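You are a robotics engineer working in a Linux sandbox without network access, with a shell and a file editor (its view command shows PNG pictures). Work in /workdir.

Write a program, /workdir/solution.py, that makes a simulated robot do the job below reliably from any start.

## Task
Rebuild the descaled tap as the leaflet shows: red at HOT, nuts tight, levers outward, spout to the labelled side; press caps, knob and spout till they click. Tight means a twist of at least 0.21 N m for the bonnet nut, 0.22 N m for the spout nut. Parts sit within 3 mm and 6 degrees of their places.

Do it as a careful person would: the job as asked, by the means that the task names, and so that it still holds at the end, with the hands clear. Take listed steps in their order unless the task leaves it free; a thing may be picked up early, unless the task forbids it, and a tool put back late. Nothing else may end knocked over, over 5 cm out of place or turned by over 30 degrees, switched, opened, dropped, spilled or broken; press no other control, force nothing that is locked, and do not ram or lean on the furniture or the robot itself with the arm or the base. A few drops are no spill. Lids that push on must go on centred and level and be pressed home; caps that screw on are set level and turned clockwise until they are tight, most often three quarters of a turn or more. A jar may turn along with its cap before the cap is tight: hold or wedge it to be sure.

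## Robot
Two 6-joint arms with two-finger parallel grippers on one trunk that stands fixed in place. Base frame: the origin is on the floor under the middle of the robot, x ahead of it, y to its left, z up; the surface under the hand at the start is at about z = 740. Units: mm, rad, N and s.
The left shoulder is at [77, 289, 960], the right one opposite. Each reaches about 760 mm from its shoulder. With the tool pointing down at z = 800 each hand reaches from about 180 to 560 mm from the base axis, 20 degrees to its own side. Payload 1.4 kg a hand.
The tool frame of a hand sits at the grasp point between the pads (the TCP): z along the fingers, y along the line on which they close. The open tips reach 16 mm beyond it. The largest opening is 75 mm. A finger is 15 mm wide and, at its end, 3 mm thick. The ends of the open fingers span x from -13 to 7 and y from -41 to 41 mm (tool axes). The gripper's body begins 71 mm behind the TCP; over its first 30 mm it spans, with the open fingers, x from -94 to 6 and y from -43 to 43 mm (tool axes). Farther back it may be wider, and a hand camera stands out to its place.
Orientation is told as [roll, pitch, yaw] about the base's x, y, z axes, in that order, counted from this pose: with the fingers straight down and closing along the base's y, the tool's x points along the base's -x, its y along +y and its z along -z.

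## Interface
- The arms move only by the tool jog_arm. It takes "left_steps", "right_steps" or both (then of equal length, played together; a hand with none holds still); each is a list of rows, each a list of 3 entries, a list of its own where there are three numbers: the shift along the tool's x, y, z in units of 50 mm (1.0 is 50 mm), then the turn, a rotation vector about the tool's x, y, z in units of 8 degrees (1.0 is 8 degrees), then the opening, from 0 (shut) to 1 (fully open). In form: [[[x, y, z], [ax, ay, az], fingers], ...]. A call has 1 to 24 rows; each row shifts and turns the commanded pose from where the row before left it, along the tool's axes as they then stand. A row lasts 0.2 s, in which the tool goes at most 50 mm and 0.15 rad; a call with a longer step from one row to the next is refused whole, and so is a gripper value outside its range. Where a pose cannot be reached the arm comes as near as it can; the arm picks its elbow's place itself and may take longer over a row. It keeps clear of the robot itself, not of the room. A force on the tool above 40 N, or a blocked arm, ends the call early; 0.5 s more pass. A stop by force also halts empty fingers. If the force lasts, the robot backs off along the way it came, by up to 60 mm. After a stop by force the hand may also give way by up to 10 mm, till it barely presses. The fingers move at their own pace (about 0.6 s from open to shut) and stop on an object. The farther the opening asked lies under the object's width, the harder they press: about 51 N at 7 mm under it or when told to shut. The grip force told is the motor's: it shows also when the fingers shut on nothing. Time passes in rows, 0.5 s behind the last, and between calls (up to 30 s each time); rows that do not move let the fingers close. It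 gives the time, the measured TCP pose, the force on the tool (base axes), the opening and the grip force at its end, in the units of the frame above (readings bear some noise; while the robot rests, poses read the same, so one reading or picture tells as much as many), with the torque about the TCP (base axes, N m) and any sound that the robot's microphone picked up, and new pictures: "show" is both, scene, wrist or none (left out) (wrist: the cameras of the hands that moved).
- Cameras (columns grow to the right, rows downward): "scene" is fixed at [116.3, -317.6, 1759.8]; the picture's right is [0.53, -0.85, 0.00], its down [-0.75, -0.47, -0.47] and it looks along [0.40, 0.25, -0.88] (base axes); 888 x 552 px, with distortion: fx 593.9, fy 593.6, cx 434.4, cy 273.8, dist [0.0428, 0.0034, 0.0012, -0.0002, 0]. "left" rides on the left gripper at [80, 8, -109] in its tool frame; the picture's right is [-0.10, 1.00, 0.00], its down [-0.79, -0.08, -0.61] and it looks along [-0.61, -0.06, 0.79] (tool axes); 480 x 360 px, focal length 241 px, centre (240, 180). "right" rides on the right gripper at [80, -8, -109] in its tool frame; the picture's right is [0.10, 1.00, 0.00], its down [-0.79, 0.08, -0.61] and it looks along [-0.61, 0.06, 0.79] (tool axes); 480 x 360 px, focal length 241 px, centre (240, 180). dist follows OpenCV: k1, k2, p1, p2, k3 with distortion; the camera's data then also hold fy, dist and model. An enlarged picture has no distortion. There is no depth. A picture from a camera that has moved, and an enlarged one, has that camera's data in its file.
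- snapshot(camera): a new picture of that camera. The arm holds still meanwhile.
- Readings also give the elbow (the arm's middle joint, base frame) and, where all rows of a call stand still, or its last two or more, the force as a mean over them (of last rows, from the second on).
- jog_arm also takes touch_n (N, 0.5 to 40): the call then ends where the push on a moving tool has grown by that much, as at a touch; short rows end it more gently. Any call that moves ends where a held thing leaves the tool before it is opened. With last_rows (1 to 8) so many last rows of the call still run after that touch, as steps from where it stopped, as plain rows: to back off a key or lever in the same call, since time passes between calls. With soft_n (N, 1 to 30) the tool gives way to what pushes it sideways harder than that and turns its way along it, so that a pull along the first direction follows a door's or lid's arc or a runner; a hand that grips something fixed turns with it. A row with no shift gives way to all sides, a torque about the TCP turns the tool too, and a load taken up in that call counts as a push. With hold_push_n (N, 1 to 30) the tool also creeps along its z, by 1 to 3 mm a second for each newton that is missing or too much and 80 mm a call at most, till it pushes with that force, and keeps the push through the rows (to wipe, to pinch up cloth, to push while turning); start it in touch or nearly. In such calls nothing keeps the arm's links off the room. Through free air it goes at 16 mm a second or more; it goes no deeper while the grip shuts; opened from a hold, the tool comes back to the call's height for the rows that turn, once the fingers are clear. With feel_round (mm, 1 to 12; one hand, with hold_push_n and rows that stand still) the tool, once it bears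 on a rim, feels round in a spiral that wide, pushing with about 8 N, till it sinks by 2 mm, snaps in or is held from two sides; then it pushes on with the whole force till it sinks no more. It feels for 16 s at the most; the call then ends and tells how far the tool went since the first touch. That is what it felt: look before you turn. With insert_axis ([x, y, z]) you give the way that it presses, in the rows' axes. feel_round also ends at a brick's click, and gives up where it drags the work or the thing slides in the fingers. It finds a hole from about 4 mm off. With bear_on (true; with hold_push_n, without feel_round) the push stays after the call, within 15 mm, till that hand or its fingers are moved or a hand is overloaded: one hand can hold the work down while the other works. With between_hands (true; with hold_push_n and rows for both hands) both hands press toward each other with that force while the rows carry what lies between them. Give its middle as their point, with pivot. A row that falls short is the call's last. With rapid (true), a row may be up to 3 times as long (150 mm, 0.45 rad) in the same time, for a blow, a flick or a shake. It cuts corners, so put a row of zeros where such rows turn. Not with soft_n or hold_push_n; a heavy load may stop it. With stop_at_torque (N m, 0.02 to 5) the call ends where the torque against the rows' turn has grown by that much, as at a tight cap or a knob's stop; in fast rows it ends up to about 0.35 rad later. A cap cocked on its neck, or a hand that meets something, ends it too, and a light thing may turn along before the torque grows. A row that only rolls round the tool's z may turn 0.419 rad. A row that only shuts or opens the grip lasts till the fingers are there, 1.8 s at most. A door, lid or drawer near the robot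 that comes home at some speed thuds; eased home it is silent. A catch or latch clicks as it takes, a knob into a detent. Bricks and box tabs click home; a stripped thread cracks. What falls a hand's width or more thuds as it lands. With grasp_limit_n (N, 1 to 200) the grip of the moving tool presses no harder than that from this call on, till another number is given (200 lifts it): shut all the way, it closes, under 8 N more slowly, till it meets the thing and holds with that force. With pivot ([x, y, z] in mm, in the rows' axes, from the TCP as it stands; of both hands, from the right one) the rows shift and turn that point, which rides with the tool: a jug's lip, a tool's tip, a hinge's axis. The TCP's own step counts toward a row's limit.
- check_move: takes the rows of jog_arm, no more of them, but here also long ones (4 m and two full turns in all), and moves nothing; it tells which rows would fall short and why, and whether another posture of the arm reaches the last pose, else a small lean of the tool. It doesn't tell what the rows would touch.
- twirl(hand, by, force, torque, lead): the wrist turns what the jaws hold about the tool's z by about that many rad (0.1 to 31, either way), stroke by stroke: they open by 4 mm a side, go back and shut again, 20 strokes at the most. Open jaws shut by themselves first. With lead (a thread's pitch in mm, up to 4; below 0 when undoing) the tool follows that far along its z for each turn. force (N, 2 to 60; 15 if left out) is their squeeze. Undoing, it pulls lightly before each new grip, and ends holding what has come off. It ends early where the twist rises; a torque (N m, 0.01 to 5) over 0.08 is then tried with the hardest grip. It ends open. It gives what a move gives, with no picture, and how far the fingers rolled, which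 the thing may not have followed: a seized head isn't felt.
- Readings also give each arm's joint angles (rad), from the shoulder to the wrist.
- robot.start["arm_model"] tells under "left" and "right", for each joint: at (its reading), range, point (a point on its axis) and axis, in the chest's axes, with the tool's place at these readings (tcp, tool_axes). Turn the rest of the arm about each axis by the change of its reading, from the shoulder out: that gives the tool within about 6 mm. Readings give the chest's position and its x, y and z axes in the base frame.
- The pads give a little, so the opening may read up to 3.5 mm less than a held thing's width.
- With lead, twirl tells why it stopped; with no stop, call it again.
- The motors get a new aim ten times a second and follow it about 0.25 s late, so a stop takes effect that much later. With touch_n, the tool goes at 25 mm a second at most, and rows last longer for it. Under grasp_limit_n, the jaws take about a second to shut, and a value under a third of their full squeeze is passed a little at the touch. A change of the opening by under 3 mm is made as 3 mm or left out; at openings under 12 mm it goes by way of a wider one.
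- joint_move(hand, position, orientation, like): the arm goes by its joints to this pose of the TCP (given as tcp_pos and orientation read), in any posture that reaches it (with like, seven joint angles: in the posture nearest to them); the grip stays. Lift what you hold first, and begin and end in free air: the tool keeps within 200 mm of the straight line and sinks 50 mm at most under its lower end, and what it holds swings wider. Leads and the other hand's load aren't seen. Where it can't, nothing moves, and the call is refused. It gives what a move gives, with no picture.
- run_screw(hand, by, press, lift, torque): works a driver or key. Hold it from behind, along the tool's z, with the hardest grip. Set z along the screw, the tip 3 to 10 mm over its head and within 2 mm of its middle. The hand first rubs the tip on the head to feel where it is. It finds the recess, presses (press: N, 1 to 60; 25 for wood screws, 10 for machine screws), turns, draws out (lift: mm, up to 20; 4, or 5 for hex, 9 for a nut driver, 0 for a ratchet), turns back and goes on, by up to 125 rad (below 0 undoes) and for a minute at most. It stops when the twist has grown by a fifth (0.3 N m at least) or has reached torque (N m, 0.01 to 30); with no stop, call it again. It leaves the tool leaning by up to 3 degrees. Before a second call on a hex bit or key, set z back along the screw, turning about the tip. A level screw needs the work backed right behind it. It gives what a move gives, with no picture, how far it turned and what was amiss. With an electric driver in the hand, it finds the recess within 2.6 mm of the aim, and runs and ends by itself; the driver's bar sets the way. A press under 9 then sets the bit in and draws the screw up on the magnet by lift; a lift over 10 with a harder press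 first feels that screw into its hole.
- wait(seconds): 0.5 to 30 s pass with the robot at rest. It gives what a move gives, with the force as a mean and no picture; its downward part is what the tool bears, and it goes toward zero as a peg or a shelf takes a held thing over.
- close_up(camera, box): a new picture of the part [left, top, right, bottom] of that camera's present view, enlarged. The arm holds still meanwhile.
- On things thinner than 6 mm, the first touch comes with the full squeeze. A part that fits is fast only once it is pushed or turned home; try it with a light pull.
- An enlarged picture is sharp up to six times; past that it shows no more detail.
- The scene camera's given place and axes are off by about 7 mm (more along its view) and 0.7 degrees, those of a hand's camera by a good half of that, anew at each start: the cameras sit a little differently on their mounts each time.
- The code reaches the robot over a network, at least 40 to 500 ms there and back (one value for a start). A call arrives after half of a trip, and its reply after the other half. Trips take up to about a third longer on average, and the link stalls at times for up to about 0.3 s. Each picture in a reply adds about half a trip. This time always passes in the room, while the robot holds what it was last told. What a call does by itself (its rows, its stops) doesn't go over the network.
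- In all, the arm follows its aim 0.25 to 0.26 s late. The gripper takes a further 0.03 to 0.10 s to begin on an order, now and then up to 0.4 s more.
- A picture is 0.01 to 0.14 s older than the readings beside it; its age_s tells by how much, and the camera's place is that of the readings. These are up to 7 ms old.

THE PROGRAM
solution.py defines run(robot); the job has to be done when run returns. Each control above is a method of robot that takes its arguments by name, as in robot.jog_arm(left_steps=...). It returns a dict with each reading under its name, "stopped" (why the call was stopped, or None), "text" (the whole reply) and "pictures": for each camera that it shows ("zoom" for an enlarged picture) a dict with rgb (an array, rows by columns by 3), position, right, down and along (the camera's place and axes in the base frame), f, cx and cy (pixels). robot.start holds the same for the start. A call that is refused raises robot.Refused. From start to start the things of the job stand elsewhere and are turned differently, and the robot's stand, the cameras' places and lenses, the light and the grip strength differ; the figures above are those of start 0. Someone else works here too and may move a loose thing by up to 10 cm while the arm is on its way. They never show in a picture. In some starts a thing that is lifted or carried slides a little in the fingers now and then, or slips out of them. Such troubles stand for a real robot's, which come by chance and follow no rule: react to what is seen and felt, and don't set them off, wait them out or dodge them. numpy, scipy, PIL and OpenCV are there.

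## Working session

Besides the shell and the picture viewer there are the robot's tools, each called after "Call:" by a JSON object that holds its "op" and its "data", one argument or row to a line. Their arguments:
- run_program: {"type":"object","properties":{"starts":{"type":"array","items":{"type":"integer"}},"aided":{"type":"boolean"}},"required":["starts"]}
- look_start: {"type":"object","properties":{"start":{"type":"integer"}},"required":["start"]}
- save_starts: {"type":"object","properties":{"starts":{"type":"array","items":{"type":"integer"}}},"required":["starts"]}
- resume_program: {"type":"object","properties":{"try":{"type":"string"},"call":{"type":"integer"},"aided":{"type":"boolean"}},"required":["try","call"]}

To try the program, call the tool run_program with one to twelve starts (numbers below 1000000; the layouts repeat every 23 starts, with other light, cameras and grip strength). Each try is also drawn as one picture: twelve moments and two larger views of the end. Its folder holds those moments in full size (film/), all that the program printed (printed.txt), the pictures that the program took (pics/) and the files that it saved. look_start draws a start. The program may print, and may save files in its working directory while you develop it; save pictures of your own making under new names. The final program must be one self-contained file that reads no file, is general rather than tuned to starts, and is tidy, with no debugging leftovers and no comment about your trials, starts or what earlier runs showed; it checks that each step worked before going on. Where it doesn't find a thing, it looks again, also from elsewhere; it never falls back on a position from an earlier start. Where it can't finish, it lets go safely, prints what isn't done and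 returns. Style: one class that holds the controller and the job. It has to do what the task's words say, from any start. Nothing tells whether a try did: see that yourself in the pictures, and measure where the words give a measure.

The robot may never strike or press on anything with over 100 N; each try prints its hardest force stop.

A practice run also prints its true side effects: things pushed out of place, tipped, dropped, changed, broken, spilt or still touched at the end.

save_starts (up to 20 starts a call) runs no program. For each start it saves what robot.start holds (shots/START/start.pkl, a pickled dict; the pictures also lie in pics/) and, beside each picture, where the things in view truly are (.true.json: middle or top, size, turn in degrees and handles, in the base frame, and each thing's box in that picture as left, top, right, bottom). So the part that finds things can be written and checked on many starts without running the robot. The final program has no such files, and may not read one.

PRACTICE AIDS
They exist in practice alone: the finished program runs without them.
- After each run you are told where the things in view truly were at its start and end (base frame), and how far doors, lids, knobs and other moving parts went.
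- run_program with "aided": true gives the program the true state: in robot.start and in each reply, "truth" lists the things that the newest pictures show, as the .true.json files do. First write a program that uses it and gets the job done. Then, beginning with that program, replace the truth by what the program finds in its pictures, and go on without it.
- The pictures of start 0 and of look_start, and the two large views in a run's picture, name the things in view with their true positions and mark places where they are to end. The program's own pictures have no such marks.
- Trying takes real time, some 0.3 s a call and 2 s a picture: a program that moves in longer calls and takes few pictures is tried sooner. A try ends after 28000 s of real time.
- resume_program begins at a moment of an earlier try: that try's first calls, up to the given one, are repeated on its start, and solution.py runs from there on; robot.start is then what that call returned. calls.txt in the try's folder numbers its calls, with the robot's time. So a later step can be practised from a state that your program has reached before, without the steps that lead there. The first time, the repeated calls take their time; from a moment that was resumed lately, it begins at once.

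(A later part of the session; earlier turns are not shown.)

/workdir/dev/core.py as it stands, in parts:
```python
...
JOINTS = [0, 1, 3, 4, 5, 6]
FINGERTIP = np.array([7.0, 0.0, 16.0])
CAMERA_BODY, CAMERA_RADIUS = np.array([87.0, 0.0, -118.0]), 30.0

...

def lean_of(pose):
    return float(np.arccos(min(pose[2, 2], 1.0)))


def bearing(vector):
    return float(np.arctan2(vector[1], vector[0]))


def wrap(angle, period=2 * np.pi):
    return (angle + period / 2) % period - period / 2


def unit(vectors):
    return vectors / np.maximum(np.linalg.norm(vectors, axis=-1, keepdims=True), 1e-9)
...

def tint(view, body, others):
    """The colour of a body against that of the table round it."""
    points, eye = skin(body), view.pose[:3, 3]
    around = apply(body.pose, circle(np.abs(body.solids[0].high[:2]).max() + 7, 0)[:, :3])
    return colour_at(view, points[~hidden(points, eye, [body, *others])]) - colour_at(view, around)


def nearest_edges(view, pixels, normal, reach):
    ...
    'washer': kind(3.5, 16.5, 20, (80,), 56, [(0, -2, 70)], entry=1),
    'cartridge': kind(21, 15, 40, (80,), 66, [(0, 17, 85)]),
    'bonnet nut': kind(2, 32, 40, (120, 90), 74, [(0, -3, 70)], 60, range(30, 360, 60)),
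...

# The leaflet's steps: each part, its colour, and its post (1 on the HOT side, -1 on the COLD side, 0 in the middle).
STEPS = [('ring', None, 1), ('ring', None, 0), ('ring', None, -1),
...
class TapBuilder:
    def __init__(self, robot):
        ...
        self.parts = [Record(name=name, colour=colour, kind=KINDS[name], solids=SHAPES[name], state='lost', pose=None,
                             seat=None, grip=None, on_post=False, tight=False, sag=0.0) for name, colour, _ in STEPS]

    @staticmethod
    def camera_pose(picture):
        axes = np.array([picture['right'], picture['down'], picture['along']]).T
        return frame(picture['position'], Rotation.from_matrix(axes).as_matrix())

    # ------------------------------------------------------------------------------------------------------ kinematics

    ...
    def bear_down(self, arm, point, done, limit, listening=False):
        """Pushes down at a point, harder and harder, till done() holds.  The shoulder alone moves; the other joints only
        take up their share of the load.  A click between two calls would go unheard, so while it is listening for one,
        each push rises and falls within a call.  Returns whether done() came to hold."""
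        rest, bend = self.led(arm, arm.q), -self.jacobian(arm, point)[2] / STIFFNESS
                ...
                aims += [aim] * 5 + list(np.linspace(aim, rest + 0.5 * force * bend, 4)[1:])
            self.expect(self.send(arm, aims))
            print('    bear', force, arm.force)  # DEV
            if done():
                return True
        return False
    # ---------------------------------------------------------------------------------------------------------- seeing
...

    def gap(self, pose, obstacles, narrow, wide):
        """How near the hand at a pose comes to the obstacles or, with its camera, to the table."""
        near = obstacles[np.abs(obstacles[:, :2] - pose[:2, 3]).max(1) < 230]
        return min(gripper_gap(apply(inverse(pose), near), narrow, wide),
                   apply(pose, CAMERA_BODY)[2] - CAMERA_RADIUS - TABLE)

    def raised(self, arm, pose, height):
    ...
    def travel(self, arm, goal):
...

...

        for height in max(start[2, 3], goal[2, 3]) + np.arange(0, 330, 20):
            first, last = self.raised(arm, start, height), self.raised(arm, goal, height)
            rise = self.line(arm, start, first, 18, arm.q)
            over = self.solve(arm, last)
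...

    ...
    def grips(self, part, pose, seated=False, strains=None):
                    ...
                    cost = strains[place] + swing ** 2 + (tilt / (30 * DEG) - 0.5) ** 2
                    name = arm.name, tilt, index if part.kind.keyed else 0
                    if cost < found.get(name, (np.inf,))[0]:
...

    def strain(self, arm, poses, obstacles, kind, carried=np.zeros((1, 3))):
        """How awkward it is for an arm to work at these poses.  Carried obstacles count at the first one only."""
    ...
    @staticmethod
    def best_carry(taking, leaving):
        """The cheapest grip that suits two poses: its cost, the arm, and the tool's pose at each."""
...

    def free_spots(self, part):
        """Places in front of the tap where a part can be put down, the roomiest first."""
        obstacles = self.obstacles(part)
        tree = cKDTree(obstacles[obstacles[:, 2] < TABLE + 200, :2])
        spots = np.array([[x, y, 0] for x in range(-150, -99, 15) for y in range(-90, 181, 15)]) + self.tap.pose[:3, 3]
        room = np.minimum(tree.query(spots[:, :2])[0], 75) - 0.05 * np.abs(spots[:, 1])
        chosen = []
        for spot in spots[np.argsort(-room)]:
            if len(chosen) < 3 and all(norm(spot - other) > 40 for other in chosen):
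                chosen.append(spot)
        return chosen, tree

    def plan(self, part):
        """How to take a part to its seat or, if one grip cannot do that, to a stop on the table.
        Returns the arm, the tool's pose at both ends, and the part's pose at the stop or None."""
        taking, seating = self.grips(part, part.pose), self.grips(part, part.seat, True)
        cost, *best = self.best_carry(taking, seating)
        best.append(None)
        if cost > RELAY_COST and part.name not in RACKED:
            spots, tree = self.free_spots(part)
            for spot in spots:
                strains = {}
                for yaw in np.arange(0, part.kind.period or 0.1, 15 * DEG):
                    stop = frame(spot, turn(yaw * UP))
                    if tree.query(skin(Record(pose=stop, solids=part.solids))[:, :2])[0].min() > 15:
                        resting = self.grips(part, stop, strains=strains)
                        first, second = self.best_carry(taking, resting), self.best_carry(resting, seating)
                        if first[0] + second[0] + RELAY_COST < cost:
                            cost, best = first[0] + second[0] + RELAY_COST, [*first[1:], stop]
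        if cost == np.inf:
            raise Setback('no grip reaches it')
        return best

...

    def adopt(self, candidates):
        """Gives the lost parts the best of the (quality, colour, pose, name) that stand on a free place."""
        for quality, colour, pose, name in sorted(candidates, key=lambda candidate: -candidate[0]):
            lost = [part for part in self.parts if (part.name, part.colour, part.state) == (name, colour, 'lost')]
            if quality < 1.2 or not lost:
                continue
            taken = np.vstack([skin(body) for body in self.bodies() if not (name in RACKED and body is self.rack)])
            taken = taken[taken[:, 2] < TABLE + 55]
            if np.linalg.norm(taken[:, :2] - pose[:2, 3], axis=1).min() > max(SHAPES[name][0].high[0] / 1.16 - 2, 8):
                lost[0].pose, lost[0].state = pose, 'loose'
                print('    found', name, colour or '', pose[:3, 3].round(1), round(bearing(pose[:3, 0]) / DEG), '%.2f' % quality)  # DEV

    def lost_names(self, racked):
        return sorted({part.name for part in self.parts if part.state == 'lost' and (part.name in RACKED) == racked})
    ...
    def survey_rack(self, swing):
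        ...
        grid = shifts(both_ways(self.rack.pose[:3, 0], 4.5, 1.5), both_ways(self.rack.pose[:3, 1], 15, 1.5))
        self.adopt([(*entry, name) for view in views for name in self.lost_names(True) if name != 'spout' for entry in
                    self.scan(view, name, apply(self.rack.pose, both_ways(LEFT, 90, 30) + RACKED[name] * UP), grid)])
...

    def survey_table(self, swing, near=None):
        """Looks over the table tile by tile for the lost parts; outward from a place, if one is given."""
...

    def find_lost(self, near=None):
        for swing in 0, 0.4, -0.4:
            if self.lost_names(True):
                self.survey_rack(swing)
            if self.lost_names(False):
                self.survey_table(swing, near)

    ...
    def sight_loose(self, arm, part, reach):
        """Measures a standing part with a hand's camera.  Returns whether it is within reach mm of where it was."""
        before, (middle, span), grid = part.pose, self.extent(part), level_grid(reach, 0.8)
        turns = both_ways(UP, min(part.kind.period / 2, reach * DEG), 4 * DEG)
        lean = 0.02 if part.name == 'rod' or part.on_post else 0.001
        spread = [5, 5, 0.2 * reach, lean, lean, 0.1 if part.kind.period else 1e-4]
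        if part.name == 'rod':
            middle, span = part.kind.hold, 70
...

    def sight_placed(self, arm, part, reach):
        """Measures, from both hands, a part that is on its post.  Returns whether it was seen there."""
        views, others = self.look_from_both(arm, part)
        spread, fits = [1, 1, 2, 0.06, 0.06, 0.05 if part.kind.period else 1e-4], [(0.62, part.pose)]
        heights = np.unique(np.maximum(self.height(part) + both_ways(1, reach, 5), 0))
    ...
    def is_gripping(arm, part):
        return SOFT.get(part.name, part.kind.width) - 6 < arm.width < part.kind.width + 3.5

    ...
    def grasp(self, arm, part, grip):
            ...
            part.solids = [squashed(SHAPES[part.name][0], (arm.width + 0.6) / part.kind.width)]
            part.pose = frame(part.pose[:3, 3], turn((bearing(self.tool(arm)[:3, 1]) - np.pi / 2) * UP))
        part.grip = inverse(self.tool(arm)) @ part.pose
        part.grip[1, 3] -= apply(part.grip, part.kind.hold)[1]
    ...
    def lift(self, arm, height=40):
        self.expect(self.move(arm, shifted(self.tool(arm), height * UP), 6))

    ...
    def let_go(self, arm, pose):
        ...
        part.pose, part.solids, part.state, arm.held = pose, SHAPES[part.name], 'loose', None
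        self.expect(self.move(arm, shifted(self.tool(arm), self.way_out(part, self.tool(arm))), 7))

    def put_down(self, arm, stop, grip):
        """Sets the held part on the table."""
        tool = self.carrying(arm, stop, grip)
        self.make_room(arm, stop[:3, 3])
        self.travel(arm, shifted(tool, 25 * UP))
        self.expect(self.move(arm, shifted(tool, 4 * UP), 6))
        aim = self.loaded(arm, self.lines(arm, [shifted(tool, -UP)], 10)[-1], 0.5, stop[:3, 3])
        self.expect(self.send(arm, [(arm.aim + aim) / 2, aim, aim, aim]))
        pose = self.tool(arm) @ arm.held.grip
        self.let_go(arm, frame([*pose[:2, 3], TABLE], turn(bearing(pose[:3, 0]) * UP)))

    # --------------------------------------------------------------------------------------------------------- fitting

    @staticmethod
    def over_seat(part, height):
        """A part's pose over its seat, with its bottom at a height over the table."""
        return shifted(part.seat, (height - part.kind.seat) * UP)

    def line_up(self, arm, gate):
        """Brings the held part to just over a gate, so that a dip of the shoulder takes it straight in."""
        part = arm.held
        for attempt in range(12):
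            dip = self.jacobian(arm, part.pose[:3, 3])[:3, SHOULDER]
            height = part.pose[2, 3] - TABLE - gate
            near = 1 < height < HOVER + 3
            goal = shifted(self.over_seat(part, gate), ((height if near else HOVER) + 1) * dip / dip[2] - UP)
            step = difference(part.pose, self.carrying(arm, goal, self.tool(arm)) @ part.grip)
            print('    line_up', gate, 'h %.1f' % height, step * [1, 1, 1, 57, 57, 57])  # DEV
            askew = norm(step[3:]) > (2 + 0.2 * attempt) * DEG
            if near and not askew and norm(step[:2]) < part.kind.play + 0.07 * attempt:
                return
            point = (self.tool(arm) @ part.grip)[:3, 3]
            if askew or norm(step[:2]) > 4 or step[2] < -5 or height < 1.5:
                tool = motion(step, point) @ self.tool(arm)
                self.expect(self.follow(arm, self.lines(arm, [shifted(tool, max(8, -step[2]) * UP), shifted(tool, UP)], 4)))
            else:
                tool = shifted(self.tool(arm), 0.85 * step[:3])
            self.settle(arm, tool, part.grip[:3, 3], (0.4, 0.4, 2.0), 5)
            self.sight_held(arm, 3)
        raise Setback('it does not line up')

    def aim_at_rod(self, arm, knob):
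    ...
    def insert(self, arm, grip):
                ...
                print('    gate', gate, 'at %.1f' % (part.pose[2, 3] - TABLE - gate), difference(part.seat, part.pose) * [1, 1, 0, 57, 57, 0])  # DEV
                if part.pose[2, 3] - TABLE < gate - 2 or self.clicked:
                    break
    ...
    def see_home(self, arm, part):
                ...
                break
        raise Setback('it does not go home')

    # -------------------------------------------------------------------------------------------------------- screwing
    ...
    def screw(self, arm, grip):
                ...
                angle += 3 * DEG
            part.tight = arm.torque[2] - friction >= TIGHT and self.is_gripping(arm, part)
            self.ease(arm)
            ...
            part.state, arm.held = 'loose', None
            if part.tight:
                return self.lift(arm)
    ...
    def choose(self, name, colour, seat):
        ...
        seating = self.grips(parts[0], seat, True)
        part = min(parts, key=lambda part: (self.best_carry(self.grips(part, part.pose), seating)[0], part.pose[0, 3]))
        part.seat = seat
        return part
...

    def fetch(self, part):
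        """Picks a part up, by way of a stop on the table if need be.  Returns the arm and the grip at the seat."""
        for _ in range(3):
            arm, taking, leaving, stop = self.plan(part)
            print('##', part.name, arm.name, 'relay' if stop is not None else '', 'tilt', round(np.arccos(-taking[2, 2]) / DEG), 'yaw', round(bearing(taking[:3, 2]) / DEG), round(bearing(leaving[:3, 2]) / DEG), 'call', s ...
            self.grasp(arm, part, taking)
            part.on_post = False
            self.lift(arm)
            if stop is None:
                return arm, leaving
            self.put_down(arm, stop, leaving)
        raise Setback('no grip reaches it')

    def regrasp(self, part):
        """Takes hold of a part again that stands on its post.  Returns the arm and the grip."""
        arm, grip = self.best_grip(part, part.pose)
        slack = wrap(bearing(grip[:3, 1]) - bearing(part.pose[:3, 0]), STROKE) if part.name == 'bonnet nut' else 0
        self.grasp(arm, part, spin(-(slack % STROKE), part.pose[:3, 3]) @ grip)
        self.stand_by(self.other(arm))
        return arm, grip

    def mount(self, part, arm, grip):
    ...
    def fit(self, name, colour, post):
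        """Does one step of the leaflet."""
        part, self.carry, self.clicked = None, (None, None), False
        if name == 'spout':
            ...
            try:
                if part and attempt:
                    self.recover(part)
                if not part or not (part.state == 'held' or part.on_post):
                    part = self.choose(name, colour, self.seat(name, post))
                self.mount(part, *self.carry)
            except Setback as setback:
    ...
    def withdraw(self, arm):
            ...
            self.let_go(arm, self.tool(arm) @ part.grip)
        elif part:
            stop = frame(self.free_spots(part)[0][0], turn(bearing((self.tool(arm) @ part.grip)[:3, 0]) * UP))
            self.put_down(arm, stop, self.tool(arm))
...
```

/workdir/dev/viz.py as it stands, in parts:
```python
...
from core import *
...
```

```bash
cd /workdir && rm -rf /tmp/src_050 && cp -r src /tmp/src_050 && cat > /tmp/e.py <<'E'
import sys; sys.path.insert(0,'/workdir/dev')
from ed import *
# ---------------------------------------------------------------- data
sub('src/a_head.py',"FINGERTIP = np.array([7.0, 0.0, 16.0])\n","FINGERTIP, PAD = np.array([7.0, 0.0, 16.0]), np.array([0.5, 0.0, 12.0])\nTIP_CORNERS, HEEL = np.array([FINGERTIP, [-6, 0, 16]]), np.array([[-94, 50, -64], [-94, -50, -64]])\n")
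sub('src/b_vkinds.py',"'cartridge': kind(21, 15, 40, (80,), 66, [(0, 17, 85)]),","'cartridge': kind(21, 15, 40, (80,), 66, [(0, 17, 85)], tilts=range(8, 69, 6)),")
sub('src/b_vkinds.py',"# The leaflet's steps:","""# How a part may come to rest after a fall: by how many degrees it is tipped, and how high its bottom's middle is then.
FALLEN = {'seal': {90: 12.45}, 'washer': {90: 8.25}, 'cartridge': {102: 15}, 'rod': {90: 2.95},
          'bonnet nut': {90: 16, 180: 14}, 'spout nut': {90: 17.9, 180: 40}, 'bell': {90: 23.45, 180: 42},
          'cap': {90: 8.95, 180: 12}, 'knob': {90: 8, 180: 18}}

# The leaflet's steps:""")
sub('src/m_motion.py',"seat=None, grip=None, on_post=False, tight=False, sag=0.0) for name, colour, _ in STEPS]","seat=None, grip=None, route=None, tried=[], on_post=False, jammed=False, sag=0.0)\n                      for name, colour, _ in STEPS]") if "seat=None, grip=None" in open('src/m_motion.py').read() else sub('src/c_const.py',"seat=None, grip=None, on_post=False, tight=False, sag=0.0) for name, colour, _ in STEPS]","seat=None, grip=None, route=None, tried=[], on_post=False, jammed=False, sag=0.0)\n                      for name, colour, _ in STEPS]")
sub('src/a_head.py',"def lean_of(pose):\n    return float(np.arccos(min(pose[2, 2], 1.0)))\n",'''def lean_of(pose):
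    return float(np.arccos(np.clip(pose[2, 2], -1, 1)))


def resting(place, yaw=0.0, tipped=0, height=0.0):
    """The pose of a thing over a place, with its top tipped by so many degrees toward the heading yaw."""
    return frame(place + height * UP, turn(yaw * UP) @ turn(tipped * DEG * LEFT))


def tipping(pose):
    """By how many degrees a thing at rest is tipped, in steps of six."""
    return 6 * round(lean_of(pose) / (6 * DEG)) if lean_of(pose) > 45 * DEG else 0
''')
redef('src/b_solids.py','tint','''def tint(view, body, others):
    """The colour of a body against that of what it rests on."""
    points, eye = skin(body), view.pose[:3, 3]
    low, high = points.min(0), points.max(0)
    around = circle((high - low)[:2].max() * 0.58 + 7, low[2])[:, :3] + (low + high) / 2 * [1, 1, 0]
    return colour_at(view, points[~hidden(points, eye, [body, *others])]) - colour_at(view, around)
''')
# ---------------------------------------------------------------- motion
sub('src/m_motion.py',"""            self.expect(self.send(arm, aims))
            print('    bear', force, arm.force)  # DEV
            if done():
                return True
        return False""","""            stopped = self.send(arm, aims)
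            print('    bear', force, arm.force)  # DEV
            if stopped or done():
                return""")
sub('src/m_motion.py',"""each push rises and falls within a call.  Returns whether done() came to hold.""","""each push rises and falls within a call.""")
sub('src/m_motion.py',"till done() holds.  The shoulder alone moves; the other joints only\n        take up their share of the load.  A click between two calls would go unheard, so while it is listening for one,\n        each","till done() holds or the robot stops.  The shoulder alone moves;\n        the other joints only take up their share of the load.  A click between two calls would go unheard, so while it is\n        listening for one, each")
# ---------------------------------------------------------------- planning
f='src/p_plan.py'
redef(f,'gap','''    def gap(self, pose, obstacles, narrow, wide):
        """How near the hand at a pose comes to the obstacles or, with its camera or its body, to the table."""
        near = obstacles[np.abs(obstacles[:, :2] - pose[:2, 3]).max(1) < 230]
        return min(gripper_gap(apply(inverse(pose), near), narrow, wide),
                   apply(pose, CAMERA_BODY)[2] - CAMERA_RADIUS - TABLE, apply(pose, HEEL)[:, 2].min() - TABLE)
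''')
sub(f,"""        for height in max(start[2, 3], goal[2, 3]) + np.arange(0, 330, 20):
            first, last = self.raised(arm, start, height), self.raised(arm, goal, height)
""","""        for height in np.arange(min(start[2, 3], goal[2, 3]), max(start[2, 3], goal[2, 3]) + 330, 20):
            first, last = self.raised(arm, start, height), self.raised(arm, goal, max(height, goal[2, 3] + 30 * bool(arm.held)))
""")
sub(f,"""    def strain(self, arm, poses""",'''    def turning_grips(self, part, pose):
        """The ways to hold a fallen part, at a pose, so that it can be carried or given a quarter turn.  Near the table
        the hand leans by 12 degrees less than a full quarter turn calls for; the part then drops into place."""
        body, tipped, obstacles = Record(pose=pose, solids=part.solids), tipping(pose), self.obstacles(part)
        point, floor = apply(pose, part.kind.hold + 7 * UP), skin(body)[:, 2].min()
        if tipped % 180:
            ways = [(bearing(pose[:3, 2]), tipped), (bearing(-pose[:3, 2]), -tipped)]
        else:
            ways = [(bearing(pose[:3, 0]) + yaw, tipped) for yaw in np.arange(30, 360, 60 if part.kind.period else 20) * DEG]
        found = {}
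        for arm, (yaw, pitch), tilt in product(self.arms, ways, (-34, -10, 8, 26, 56)):
            swing = wrap(yaw - bearing(point - arm.points[0]))
            if abs(swing) > 2 or norm((point - arm.points[0])[:2]) > 680:
                continue
            grip = frame(point, leaning(min(tilt, 44) * DEG, yaw)) @ frame(-PAD)
            grip = shifted(grip, max(0.0, floor + 1.5 - apply(grip, TIP_CORNERS)[:, 2].min()) * UP)
            cost = self.strain(arm, [grip, shifted(grip, 40 * UP)], obstacles, part.kind) + swing ** 2 / 2
            name = arm.name, (tilt + pitch) % 360, 0
            if cost < found.get(name, (np.inf,))[0]:
                found[name] = cost, arm, grip
        return found

    def strain(self, arm, poses''')
sub(f,"name = arm.name, tilt, index if part.kind.keyed else 0","name = arm.name, round(tilt / DEG), index if part.kind.keyed else 0")
redef(f,'best_carry','''    @staticmethod
    def best_carry(taking, onward):
        """The cheapest of the grips at a pose with which there is a way onward: its cost and its name."""
        return min(((taking[name][0] + onward[name][0], name) for name in taking if name in onward), default=(np.inf, None))
''')
redef(f,'free_spots','''    def free_spots(self, part):
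        """Places in front of the tap where a part can be put down, the roomiest first."""
        obstacles = self.obstacles(part)
        tree = cKDTree(obstacles[obstacles[:, 2] < TABLE + 200, :2])
        spots = np.array([[x, y, 0] for x in range(-150, -99, 15) for y in range(-90, 181, 15)]) + self.tap.pose[:3, 3]
        room = np.minimum(tree.query(spots[:, :2])[0], 75) - 0.05 * np.abs(spots[:, 1])
        chosen = []
        for spot in spots[np.argsort(-room)]:
            if len(chosen) < 3 + 2 * bool(tipping(part.pose)) and all(norm(spot - other) > 40 for other in chosen):
                chosen.append(spot)
        return chosen, tree

    def stops(self, part):
        """The poses in which a part can be left on the table on its way, each with the grips that it allows."""
        (spots, tree), fallen, stops = self.free_spots(part), tipping(part.pose), []
        for spot in spots:
            poses = [resting(spot, yaw) for yaw in np.arange(0, part.kind.period or 0.1, 15 * DEG) if part.name not in RACKED]
            if fallen:
                poses += [resting(spot, yaw * DEG, *min(FALLEN[part.name].items())) @ frame(-part.kind.hold / 2)
                          for yaw in range(0, 360, 20)]
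            strains = {}
            for pose in poses:
                if tree.query(skin(Record(pose=pose, solids=part.solids))[:, :2])[0].min() > 15:
                    stops.append((pose, {**({} if tipping(pose) else self.grips(part, pose, strains=strains)),
                                         **(self.turning_grips(part, pose) if fallen else {})}))
        return stops
''')
redef(f,'plan','''    def plan(self, part):
        """How to take a part to its seat or, if one grip cannot do that, to the first stop on its way there.  Returns the
        tool's pose for taking it, and its route: the arm, the tool's pose at the end, and the stop or None.  Grips that
        have been tried count as worse."""
        taking = self.turning_grips(part, part.pose) if tipping(part.pose) else self.grips(part, part.pose)
        taking = {name: (cost + 3 * part.tried.count(name), arm, grip) for name, (cost, arm, grip) in taking.items()}
        onward = {name: (*grip, None) for name, grip in self.grips(part, part.seat, True).items()
                  if part.name in RACKED or name[1] < 56 or not tipping(part.pose)}
        if self.best_carry(taking, onward)[0] > RELAY_COST:
            for stop, grips in self.stops(part) * 3:
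                rest = self.best_carry(grips, onward)[0] + RELAY_COST
                for name, (cost, arm, grip) in grips.items():
                    if cost + rest < onward.get(name, (np.inf,))[0]:
                        onward[name] = cost + rest, arm, grip, stop
        name = self.best_carry(taking, onward)[1]
        if name is None:
            return None, None
        part.tried.append(name)
        return taking[name][2], onward[name][1:]
''')
# ---------------------------------------------------------------- finding
f='src/p_survey.py'
redef(f,'scan','''    def scan(self, view, name, places, grid=level_grid(22.5, 1.5), rest=(0, 0)):
        """Where a kind of part may rest in a view, near any of the places.  Returns (quality, colour, pose) for each."""
        kind, solids, others = KINDS[name], SHAPES[name], self.grippers() + self.bodies()[:2]
        racked, lying, found = name in RACKED and not rest[0], rest[0] % 180, []
        middle, span = self.extent(Record(solids=solids))
        headings = np.arange(0, 2 * np.pi, 14 / span) if lying else [0]
        leads = [max((search([view], Record(pose=resting(place, yaw, *rest) @ frame(-middle * bool(lying)), solids=solids[:1]),
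                             grid, UNTURNED, 2, others[3:] * racked) for yaw in headings), key=lambda lead: lead[0])
                 for place in places if in_picture(view, project(view, place + 38 * racked * UP), -10)]
        for score, pose in sorted(leads, key=lambda lead: -lead[0])[:4]:
            if score < 0.18:
                break
            body = Record(pose=self.landed(pose, rest), solids=solids)
            if kind.period and not lying:
                body.pose = search([view], body, level_grid(3, 1.5), both_ways(UP, kind.period / 2, 6 * DEG), 2, others)[1]
            lean = 0.02 if name == 'rod' and racked else 0.003
            share = refine([view], body, middle * bool(lying), [5, 5, 2, lean, lean, 0.1 if kind.period or lying else 1e-4], others)
            edges = outline(view, [body], others)
            if len(edges) < max(20, 0.75 * len(outline(view, [body], others[3:] * racked, -9999))):
                continue
            quality = share + rate(view, edges, np.eye(4)[None], 1)[0]
            if name == 'cartridge':
                red = warmth(view, apply(body.pose, np.outer(np.arange(24, 33), UP))) > 0.3
                found.append((quality, 'red' if red else 'blue', body.pose))
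                continue
            seen = tint(view, body, others)
            for colour in ('red', 'blue') if name == 'cap' else (None,):
                found.append((quality - max(0.0, norm(seen - TINTS.get((name, colour), seen)) - 0.35), colour, body.pose))
        return found
'''.replace("self.landed(pose, rest)","pose").replace("resting(place, yaw, *rest) @ frame(-middle * bool(lying))","resting(place - lying_off(yaw), yaw, *rest)").replace("resting(place - lying_off(yaw), yaw, *rest)","resting(place - bool(lying) * turn(yaw * UP)[:, 0] * middle[2], yaw, *rest)"))
sub(f,"""        leads = [max((search([view], Record(pose=resting(place - bool(lying) * turn(yaw * UP)[:, 0] * middle[2], yaw, *rest), solids=solids[:1]),
                             grid, UNTURNED, 2, others[3:] * racked) for yaw in headings), key=lambda lead: lead[0])
                 for place in places if in_picture(view, project(view, place + 38 * racked * UP), -10)]
""","""        poses = [resting(-bool(lying) * middle[2] * turn(yaw * UP)[:, 0], yaw, *rest) for yaw in headings]
        leads = [max((search([view], Record(pose=shifted(pose, place), solids=solids[:1]), grid, UNTURNED, 2, others[3:] * racked)
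                      for pose in poses), key=lambda lead: lead[0])
                 for place in places if in_picture(view, project(view, place + 38 * racked * UP), -10)]
""")
redef(f,'adopt','''    def adopt(self, candidates):
        """Gives the lost parts the best of the (quality, colour, pose, name) that rest on a free place."""
        for quality, colour, pose, name in sorted(candidates, key=lambda candidate: -candidate[0]):
            lost = [part for part in self.parts if (part.name, part.colour, part.state) == (name, colour, 'lost')]
            if quality < 1.2 or not lost:
                continue
            racked, solid = name in RACKED and not tipping(pose), SHAPES[name][0]
            taken = np.vstack([skin(body) for body in self.bodies() if not (racked and body is self.rack)])
            taken, middle = taken[taken[:, 2] < TABLE + 55], apply(pose, solid.high[2] / 2 * UP)
            if np.linalg.norm(taken[:, :2] - middle[:2], axis=1).min() > max(min(solid.high[0] / 1.16, 99 if not tipping(pose) else solid.high[2] / 2) - 2, 8):
                lost[0].pose, lost[0].state = pose, 'loose'
                print('    found', name, colour or '', middle.round(1), tipping(pose), round(bearing(pose[:3, 0] + pose[:3, 2]) / DEG), '%.2f' % quality)  # DEV
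'''.replace("max(min(solid.high[0] / 1.16, 99 if not tipping(pose) else solid.high[2] / 2) - 2, 8)","(6 if tipping(pose) else max(solid.high[0] / 1.16 - 2, 8))"))
redef(f,'lost_names','''    def lost_names(self, among):
        return sorted({part.name for part in self.parts if part.state == 'lost' and part.name in among})
''')
s=open(f).read().replace("self.lost_names(True)","self.lost_names(RACKED)"); open(f,'w').write(s)
redef(f,'survey_table','''    def survey_table(self, swing, near, fallen):
        """Looks over the table tile by tile for the lost parts; outward from a place, if one is given."""
        rests = {name: [(0, 0)] * (name not in RACKED) + list(FALLEN.get(name, {}).items()) * fallen for name in KINDS}
        rests = {name: ways for name, ways in rests.items() if ways}
        tiles = [np.array([x, y, TABLE]) for row, y in enumerate(range(310, -501, -135))
                 for x in (395, 525, 655)[::(-1) ** row]]
        if near is not None:
            tiles = [np.array([*near[:2], TABLE])] + sorted(tiles, key=lambda tile: norm(tile - near))
        candidates = []
        for tile in tiles:
            if not self.lost_names(rests):
                return
            arm = self.nearer_arm(tile)
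            self.overlook(arm, tile, 100, swing)
            view, places = self.look(arm, tile, 200), level_grid(90, 45)[:, :3, 3] + tile
            OUT.setdefault('tiles', []).append((self.robot.n, tile, slim(view), self.lost_names(rests), self.robot.log[-1]['reply'].get('truth'), [self.tool(a) for a in self.arms]))  # DEV
            candidates += [(*entry, name) for name in self.lost_names(rests) for rest in rests[name]
                           for entry in self.scan(view, name, places, rest=rest)]
            if near is not None:
                self.adopt([candidate for candidate in candidates if candidate[0] > 1.45])
        self.adopt(candidates)
''')
redef(f,'find_lost','''    def find_lost(self, near=None):
        for swing in 0, 0.4, -0.4:
            if self.lost_names(RACKED):
                self.survey_rack(swing)
            self.survey_table(swing, near, near is not None or swing < 0)
''')
# ---------------------------------------------------------------- handling
f='src/q_handle.py'
sub(f,"""        turns = both_ways(UP, min(part.kind.period / 2, reach * DEG), 4 * DEG)
        lean = 0.02 if part.name == 'rod' or part.on_post else 0.001
        spread = [5, 5, 0.2 * reach, lean, lean, 0.1 if part.kind.period else 1e-4]
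""","""        period = 2 * np.pi if tipping(before) % 180 else part.kind.period
        turns = both_ways(UP, min(period / 2, reach * DEG), 4 * DEG)
        lean = 0.02 if (part.name == 'rod' or part.on_post) and not tipping(before) else 0.001
        spread = [5, 5, 0.2 * reach, lean, lean, 0.1 if period else 1e-4]
""")
sub(f,"Measures a standing part with","Measures a part at rest with")
sub(f,"arm.width < part.kind.width + 3.5","arm.width < 1.16 * part.kind.width + 1")
sub(f,"""            part.pose = frame(part.pose[:3, 3], turn((bearing(self.tool(arm)[:3, 1]) - np.pi / 2) * UP))
""","""            part.pose = part.pose @ spin(bearing(self.tool(arm)[:3, 1] @ part.pose[:3, :3]) - np.pi / 2)
""")
sub(f,"self.expect(self.move(arm, shifted(self.tool(arm), height * UP), 6))","self.expect(self.move(arm, self.raised(arm, shifted(self.tool(arm), height * UP), 0), 6))")
sub(f,"        self.expect(self.move(arm, shifted(self.tool(arm), self.way_out(part, self.tool(arm))), 7))","        self.expect(self.move(arm, self.raised(arm, shifted(self.tool(arm), self.way_out(part, self.tool(arm))), 0), 7))")
redef(f,'put_down','''    def put_down(self, arm, stop, grip):
        """Sets the held part on the table, with the tool turned as in the planned grip."""
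        part = arm.held
        points = np.vstack([skin(Record(pose=grip @ part.grip, solids=part.solids)), apply(grip, TIP_CORNERS) - 1.5 * UP])
        tool = shifted(grip, (TABLE - points[:, 2].min()) * UP)
        self.make_room(arm, stop[:3, 3])
        self.travel(arm, shifted(tool, 25 * UP))
        self.expect(self.move(arm, shifted(tool, 4 * UP), 6))
        aim = self.loaded(arm, self.lines(arm, [shifted(tool, -UP)], 10)[-1], 0.5, stop[:3, 3])
        self.expect(self.send(arm, [(arm.aim + aim) / 2, aim, aim, aim]))
        pose = self.tool(arm) @ part.grip
        yaw = bearing(pose[:3, 2] if tipping(stop) else pose[:3, 0])
        self.let_go(arm, resting(np.r_[pose[:2, 3], stop[2, 3]], yaw, tipping(stop)))

    def drag(self, part):
        """Draws a part that no grip reaches toward the nearer arm, with the fingertips on its top."""
        points, obstacles = skin(Record(pose=part.pose, solids=part.solids[:1])), self.obstacles(part)
        top = np.r_[points[:, :2].mean(0), points[:, 2].max()]
        arm = min(self.arms, key=lambda arm: norm(top - arm.points[0]))
        heading, tree, options = bearing(top - arm.points[0]), cKDTree(obstacles[:, :2]), []
        for tilt, swing, aside in product((20, 32, 44, 50), (0, -20, 20), range(-60, 61, 20)):
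            pose = frame(top, leaning(tilt * DEG, heading + swing * DEG)) @ frame(-FINGERTIP)
            pulls = np.outer(np.linspace(0, -65, 6), turn((heading + aside * DEG) * UP)[:, 0])
            if self.solve(arm, shifted(pose, 8 * UP)) is not None and self.gap(pose, obstacles, 0, 0) > 1:
                room = min(tree.query((top + pulls[1:])[:, :2])[0].min(), 35)
                options.append((abs(aside) / 10 + abs(swing) / 10 + tilt / 20 - room, pose, pulls))
        if not options:
            raise Setback('no grip reaches it')
        _, pose, pulls = min(options, key=lambda option: option[0])
        relative, arm.opening = inverse(part.pose) @ pose, 0
        self.make_room(arm, top)
        self.travel(arm, self.raised(arm, shifted(pose, 35 * UP), 0))
        if self.sight_loose(arm, part, 16):
            pose = part.pose @ relative
            self.expect(self.move(arm, self.raised(arm, shifted(pose, 6 * UP), 0), 5))
            path = self.lines(arm, [shifted(pose, pull + 0.1 * pulls[1]) for pull in pulls], 5)
            aims = [self.led(arm, q, q - before) - 5 * self.jacobian(arm, top, q)[2] / STIFFNESS
                    for before, q in zip([arm.q, *path], path)]
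            self.send(arm, aims + aims[-1:])
            self.ease(arm)
            self.lift(arm)
        part.state = 'lost'
        self.find_lost(top + pulls[-1])
''')
sub(f,"""        for attempt in range(12):
            dip =""","""        for attempt in range(3 if part.on_post else 12):
            dip =""")
sub(f,"""            self.sight_held(arm, 3)
        raise Setback('it does not line up')""","""            self.sight_held(arm, 3)
        if not part.on_post:
            raise Setback('it does not line up')""")
sub(f,'''so that a dip of the shoulder takes it straight in."""''','''so that a dip of the shoulder takes it straight in.  Once it is on
        its post, that may keep it from getting there."""''')
sub(f,"if part.pose[2, 3] - TABLE < gate - 2 or self.clicked:","if part.pose[2, 3] - TABLE < gate - min(2, 0.4 * depth) or self.clicked:")
sub(f,"""                break
        raise Setback('it does not go home')""","""                break
        part.jammed = True
        raise Setback('it does not go home')""")
f='src/q_screw.py'
sub(f,"part.tight = arm.torque[2]","tight = arm.torque[2]"); sub(f,"if part.tight:","if tight:")
# ---------------------------------------------------------------- job
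f='src/r_job.py'
sub(f,"""        part = min(parts, key=lambda part: (self.best_carry(self.grips(part, part.pose), seating)[0], part.pose[0, 3]))
""","""        part = min(parts, key=lambda part: (np.inf if tipping(part.pose) else self.best_carry(self.grips(part, part.pose), seating)[0],
                                            part.pose[0, 3]))
""")
redef(f,'fetch','''    def fetch(self, part):
        """Gets a part into a hand with a grip that suits its seat, by way of stops on the table if need be."""
        for _ in range(6):
            if part.state == 'lost':
                raise Setback('it cannot be found')
            if part.state == 'loose':
                taking, route = self.plan(part)
                if not route:
                    self.drag(part)
                    continue
                print('##', part.name, route[0].name, 'relay' if route[2] is not None else '', 'tipped', tipping(part.pose), part.tried[-1], 'yaw', round(bearing(taking[:3, 1]) / DEG - 90), round(bearing(route[1][:3, 1]) / DEG - 90), 'call', self.robot.n)  # DEV
                self.grasp(route[0], part, taking)
                part.route, part.on_post, part.jammed = route, False, False
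                self.lift(route[0])
            arm, leaving, stop = part.route
            if stop is None:
                return
            self.put_down(arm, stop, leaving)
            part.tried = []
        raise Setback('no grip reaches it')
''')
redef(f,'regrasp','''    def regrasp(self, part):
        """Takes hold of a part again that stands on its post."""
        arm, grip = self.best_grip(part, part.pose)
        slack = wrap(bearing(grip[:3, 1]) - bearing(part.pose[:3, 0]), STROKE) if part.name == 'bonnet nut' else 0
        self.grasp(arm, part, spin(-(slack % STROKE), part.pose[:3, 3]) @ grip)
        part.route, part.jammed = (arm, grip, None), False
        self.stand_by(self.other(arm))
''')
redef(f,'mount','''    def mount(self, part):
        """Takes a part on from wherever it is to its seat."""
        seat, nut = part.seat, 'nut' in part.name
        if part.on_post and (part.name == 'spout' or not (nut or part.jammed)):
            return self.see_home(part.route[0], part)
        if part.on_post and (self.clicked or self.height(part) < (3.5 if nut else 1.8)):
            self.regrasp(part)
        else:
            self.fetch(part)
        arm, grip, _ = part.route
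        if not part.on_post:
            try:
                self.insert(arm, grip)
            finally:
                part.seat = seat
        if nut:
            if self.height(part) > 12:
                self.lower(arm, 7)
            if self.sight_held(arm, 7) > 3.5:
                self.dip(arm, self.height(part) - 3)
                self.sight_held(arm, 7)
            self.screw(arm, grip)
        else:
            if part.name not in SOFT and not self.clicked:
                self.bring_home(arm)
            self.let_go(arm, part.pose)
        save(self, 'h%d' % self.robot.n)  # DEV
        self.see_home(arm, part)
''')
redef(f,'recover','''    def set_aside(self, arm):
        """Stands the held part on a free spot."""
        part = arm.held
        part.pose = self.tool(arm) @ part.grip
        spot = self.free_spots(part)[0][0]
        self.put_down(arm, resting(spot), shifted(self.tool(arm), spot - part.pose[:3, 3]))

    def recover(self, part, afresh):
        """After a setback: gets the hands clear, and finds out where the part is.  Afresh, it is not kept in the hand."""
        for arm in self.arms:
            arm.in_step = False
            if arm.held and not self.is_gripping(arm, arm.held):
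                part.pose, part.solids, part.state, arm.held = self.tool(arm) @ part.grip, SHAPES[part.name], 'lost', None
            if arm.held and part.on_post:
                self.let_go(arm, self.tool(arm) @ part.grip)
            elif arm.post is None:
                if not arm.held:
                    self.set_fingers(arm, max(arm.width, part.kind.opening))
                clear = shifted(self.tool(arm), 40 * UP if arm.held else self.way_out(part, self.tool(arm)))
                self.move(arm, self.raised(arm, clear, 0), 6)
            if arm.held and afresh and part.name not in RACKED:
                self.set_aside(arm)
        last = part.pose[:3, 3]
        if part.state != 'held' and part.route and norm((last - part.seat[:3, 3])[:2]) < 30:
            for arm in sorted(self.arms, key=lambda arm: arm.post is not None):
                self.stand_by(arm)
            part.pose = part.seat
            part.on_post = self.sight_placed(self.right, part, 60, 0.62 if part.state == 'loose' else 0.75) or \\
                part.name == 'washer' and self.sight_washer(self.right, part)
            part.state = 'loose' if part.on_post else 'lost'
        if part.state == 'lost':
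            part.on_post, part.pose, part.tried = False, frame(last), []
            self.find_lost(last)
''')
sub(f,"part, self.carry, self.clicked = None, (None, None), False","part, self.clicked = None, False")
sub(f,"""                if part and attempt:
                    self.recover(part)""","""                if part:
                    self.recover(part, attempt % 2 == 0)""")
sub(f,"self.mount(part, *self.carry)","self.mount(part)")
sub(f,"""            stop = frame(self.free_spots(part)[0][0], turn(bearing((self.tool(arm) @ part.grip)[:3, 0]) * UP))
            self.put_down(arm, stop, self.tool(arm))
""","""            self.set_aside(arm)
""")
f='src/q_handle.py'
sub(f,"def sight_placed(self, arm, part, reach):","def sight_placed(self, arm, part, reach, least=0.62):")
sub(f,"[(0.62, part.pose)]","[(least, part.pose)]")
sub('exp/lib.py',"'tight':False,'sag':0.0,","'jammed':False,'route':None,'tried':[],'sag':0.0,")
sub('exp/lib.py',"parts=[{k:v for k,v in vars(p).items() if k not in('solids','kind')} for p in b.parts]","parts=[{**{k:v for k,v in vars(p).items() if k not in('solids','kind')},'route':p.route and (p.route[0].name,*p.route[1:])} for p in b.parts]")
sub('exp/lib.py',"    for p in b.parts:\n        if p.seat is not None:","    for p in b.parts:\n        if p.route: p.route=(getattr(b,p.route[0]),*p.route[1:])\n        if p.seat is not None:")
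E
python3 /tmp/e.py && dev/mk.sh exp/lib.py exp/full.py && cat > dev/pl.py <<'E'
from viz import *
import core
b=offline('runs/050_start6/ck_13.pkl'); b.robot.n=0
p=[p for p in b.parts if p.name=='lever' and p.state=='loose'][0]; p.seat=b.seat('lever',1); print(p.pose[:3,3],b.plan(p))
top=p.pose[:3,3]+13*UP; a=b.right; h=bearing(top-a.points[0])
for t in (20,32,44,50,54):
    pose=frame(top,leaning(t*DEG,h))@frame(-FINGERTIP); q=b.solve(a,shifted(pose,8*UP)); print(t,q,b.gap(pose,b.obstacles(p),0,0))
b=offline('runs/050_start6/ck_cal.pkl'); rng=np.random.default_rng(0)
for name in FALLEN:
    p=[p for p in b.parts if p.name==name][0]; old=p.pose; p.seat=b.seat(name,0 if name in('seal','rod','knob','spout nut') else 1)
    for rest in FALLEN[name].items():
        for k in range(2):
            p.pose=resting(np.array([*(old[:2,3] if name not in RACKED else (500,100)),TABLE]),rng.uniform(0,6.3),*rest); p.tried=[]; t0=time.time(); out=[]
            for _ in range(5):
                taking,route=b.plan(p)
                if not route: out.append('drag'); break
                out.append((p.tried[-1][0][0],p.tried[-1][1],'seat' if route[2] is None else tipping(route[2]))); p.tried=[]
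                if route[2] is None: break
                p.pose=route[2]
            print(name,rest[0],out,round(time.time()-t0,1))
    p.pose=old
E
python3 dev/pl.py
```

```text
Still running in the background as job /tmp/bash_jobs.1000/d71357c272d1 (pid 9975).
```

```bash
cd /workdir; J=/tmp/bash_jobs.1000/d71357c272d1; cat $J/rc 2>/dev/null; echo ---; tail -50 $J/stdout; echo ---; tail -20 $J/stderr; ps aux | grep python | head; wc -l src/*.py; cat dev/pl.py
```

```text
---
---
agent    10011  0.0  0.0   4320  2660 ?        S    17:24   0:00 grep python
   113 src/a_head.py
   323 src/b_solids.py
    24 src/b_tap.py
    41 src/b_uparts.py
    61 src/b_vkinds.py
    46 src/c_const.py
   247 src/m_motion.py
    97 src/n_see.py
   200 src/p_plan.py
   193 src/p_survey.py
   479 src/q_handle.py
    55 src/q_screw.py
    73 src/q_swing.py
   183 src/r_job.py
     4 src/z_run.py
  2139 total
from viz import *
import core
b=offline('runs/050_start6/ck_13.pkl'); b.robot.n=0
p=[p for p in b.parts if p.name=='lever' and p.state=='loose'][0]; p.seat=b.seat('lever',1); print(p.pose[:3,3],b.plan(p))
top=p.pose[:3,3]+13*UP; a=b.right; h=bearing(top-a.points[0])
for t in (20,32,44,50,54):
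    pose=frame(top,leaning(t*DEG,h))@frame(-FINGERTIP); q=b.solve(a,shifted(pose,8*UP)); print(t,q,b.gap(pose,b.obstacles(p),0,0))
b=offline('runs/050_start6/ck_cal.pkl'); rng=np.random.default_rng(0)
for name in FALLEN:
    p=[p for p in b.parts if p.name==name][0]; old=p.pose; p.seat=b.seat(name,0 if name in('seal','rod','knob','spout nut') else 1)
    for rest in FALLEN[name].items():
        for k in range(2):
            p.pose=resting(np.array([*(old[:2,3] if name not in RACKED else (500,100)),TABLE]),rng.uniform(0,6.3),*rest); p.tried=[]; t0=time.time(); out=[]
            for _ in range(5):
                taking,route=b.plan(p)
                if not route: out.append('drag'); break
                out.append((p.tried[-1][0][0],p.tried[-1][1],'seat' if route[2] is None else tipping(route[2]))); p.tried=[]
                if route[2] is None: break
                p.pose=route[2]
            print(name,rest[0],out,round(time.time()-t0,1))
    p.pose=old
```

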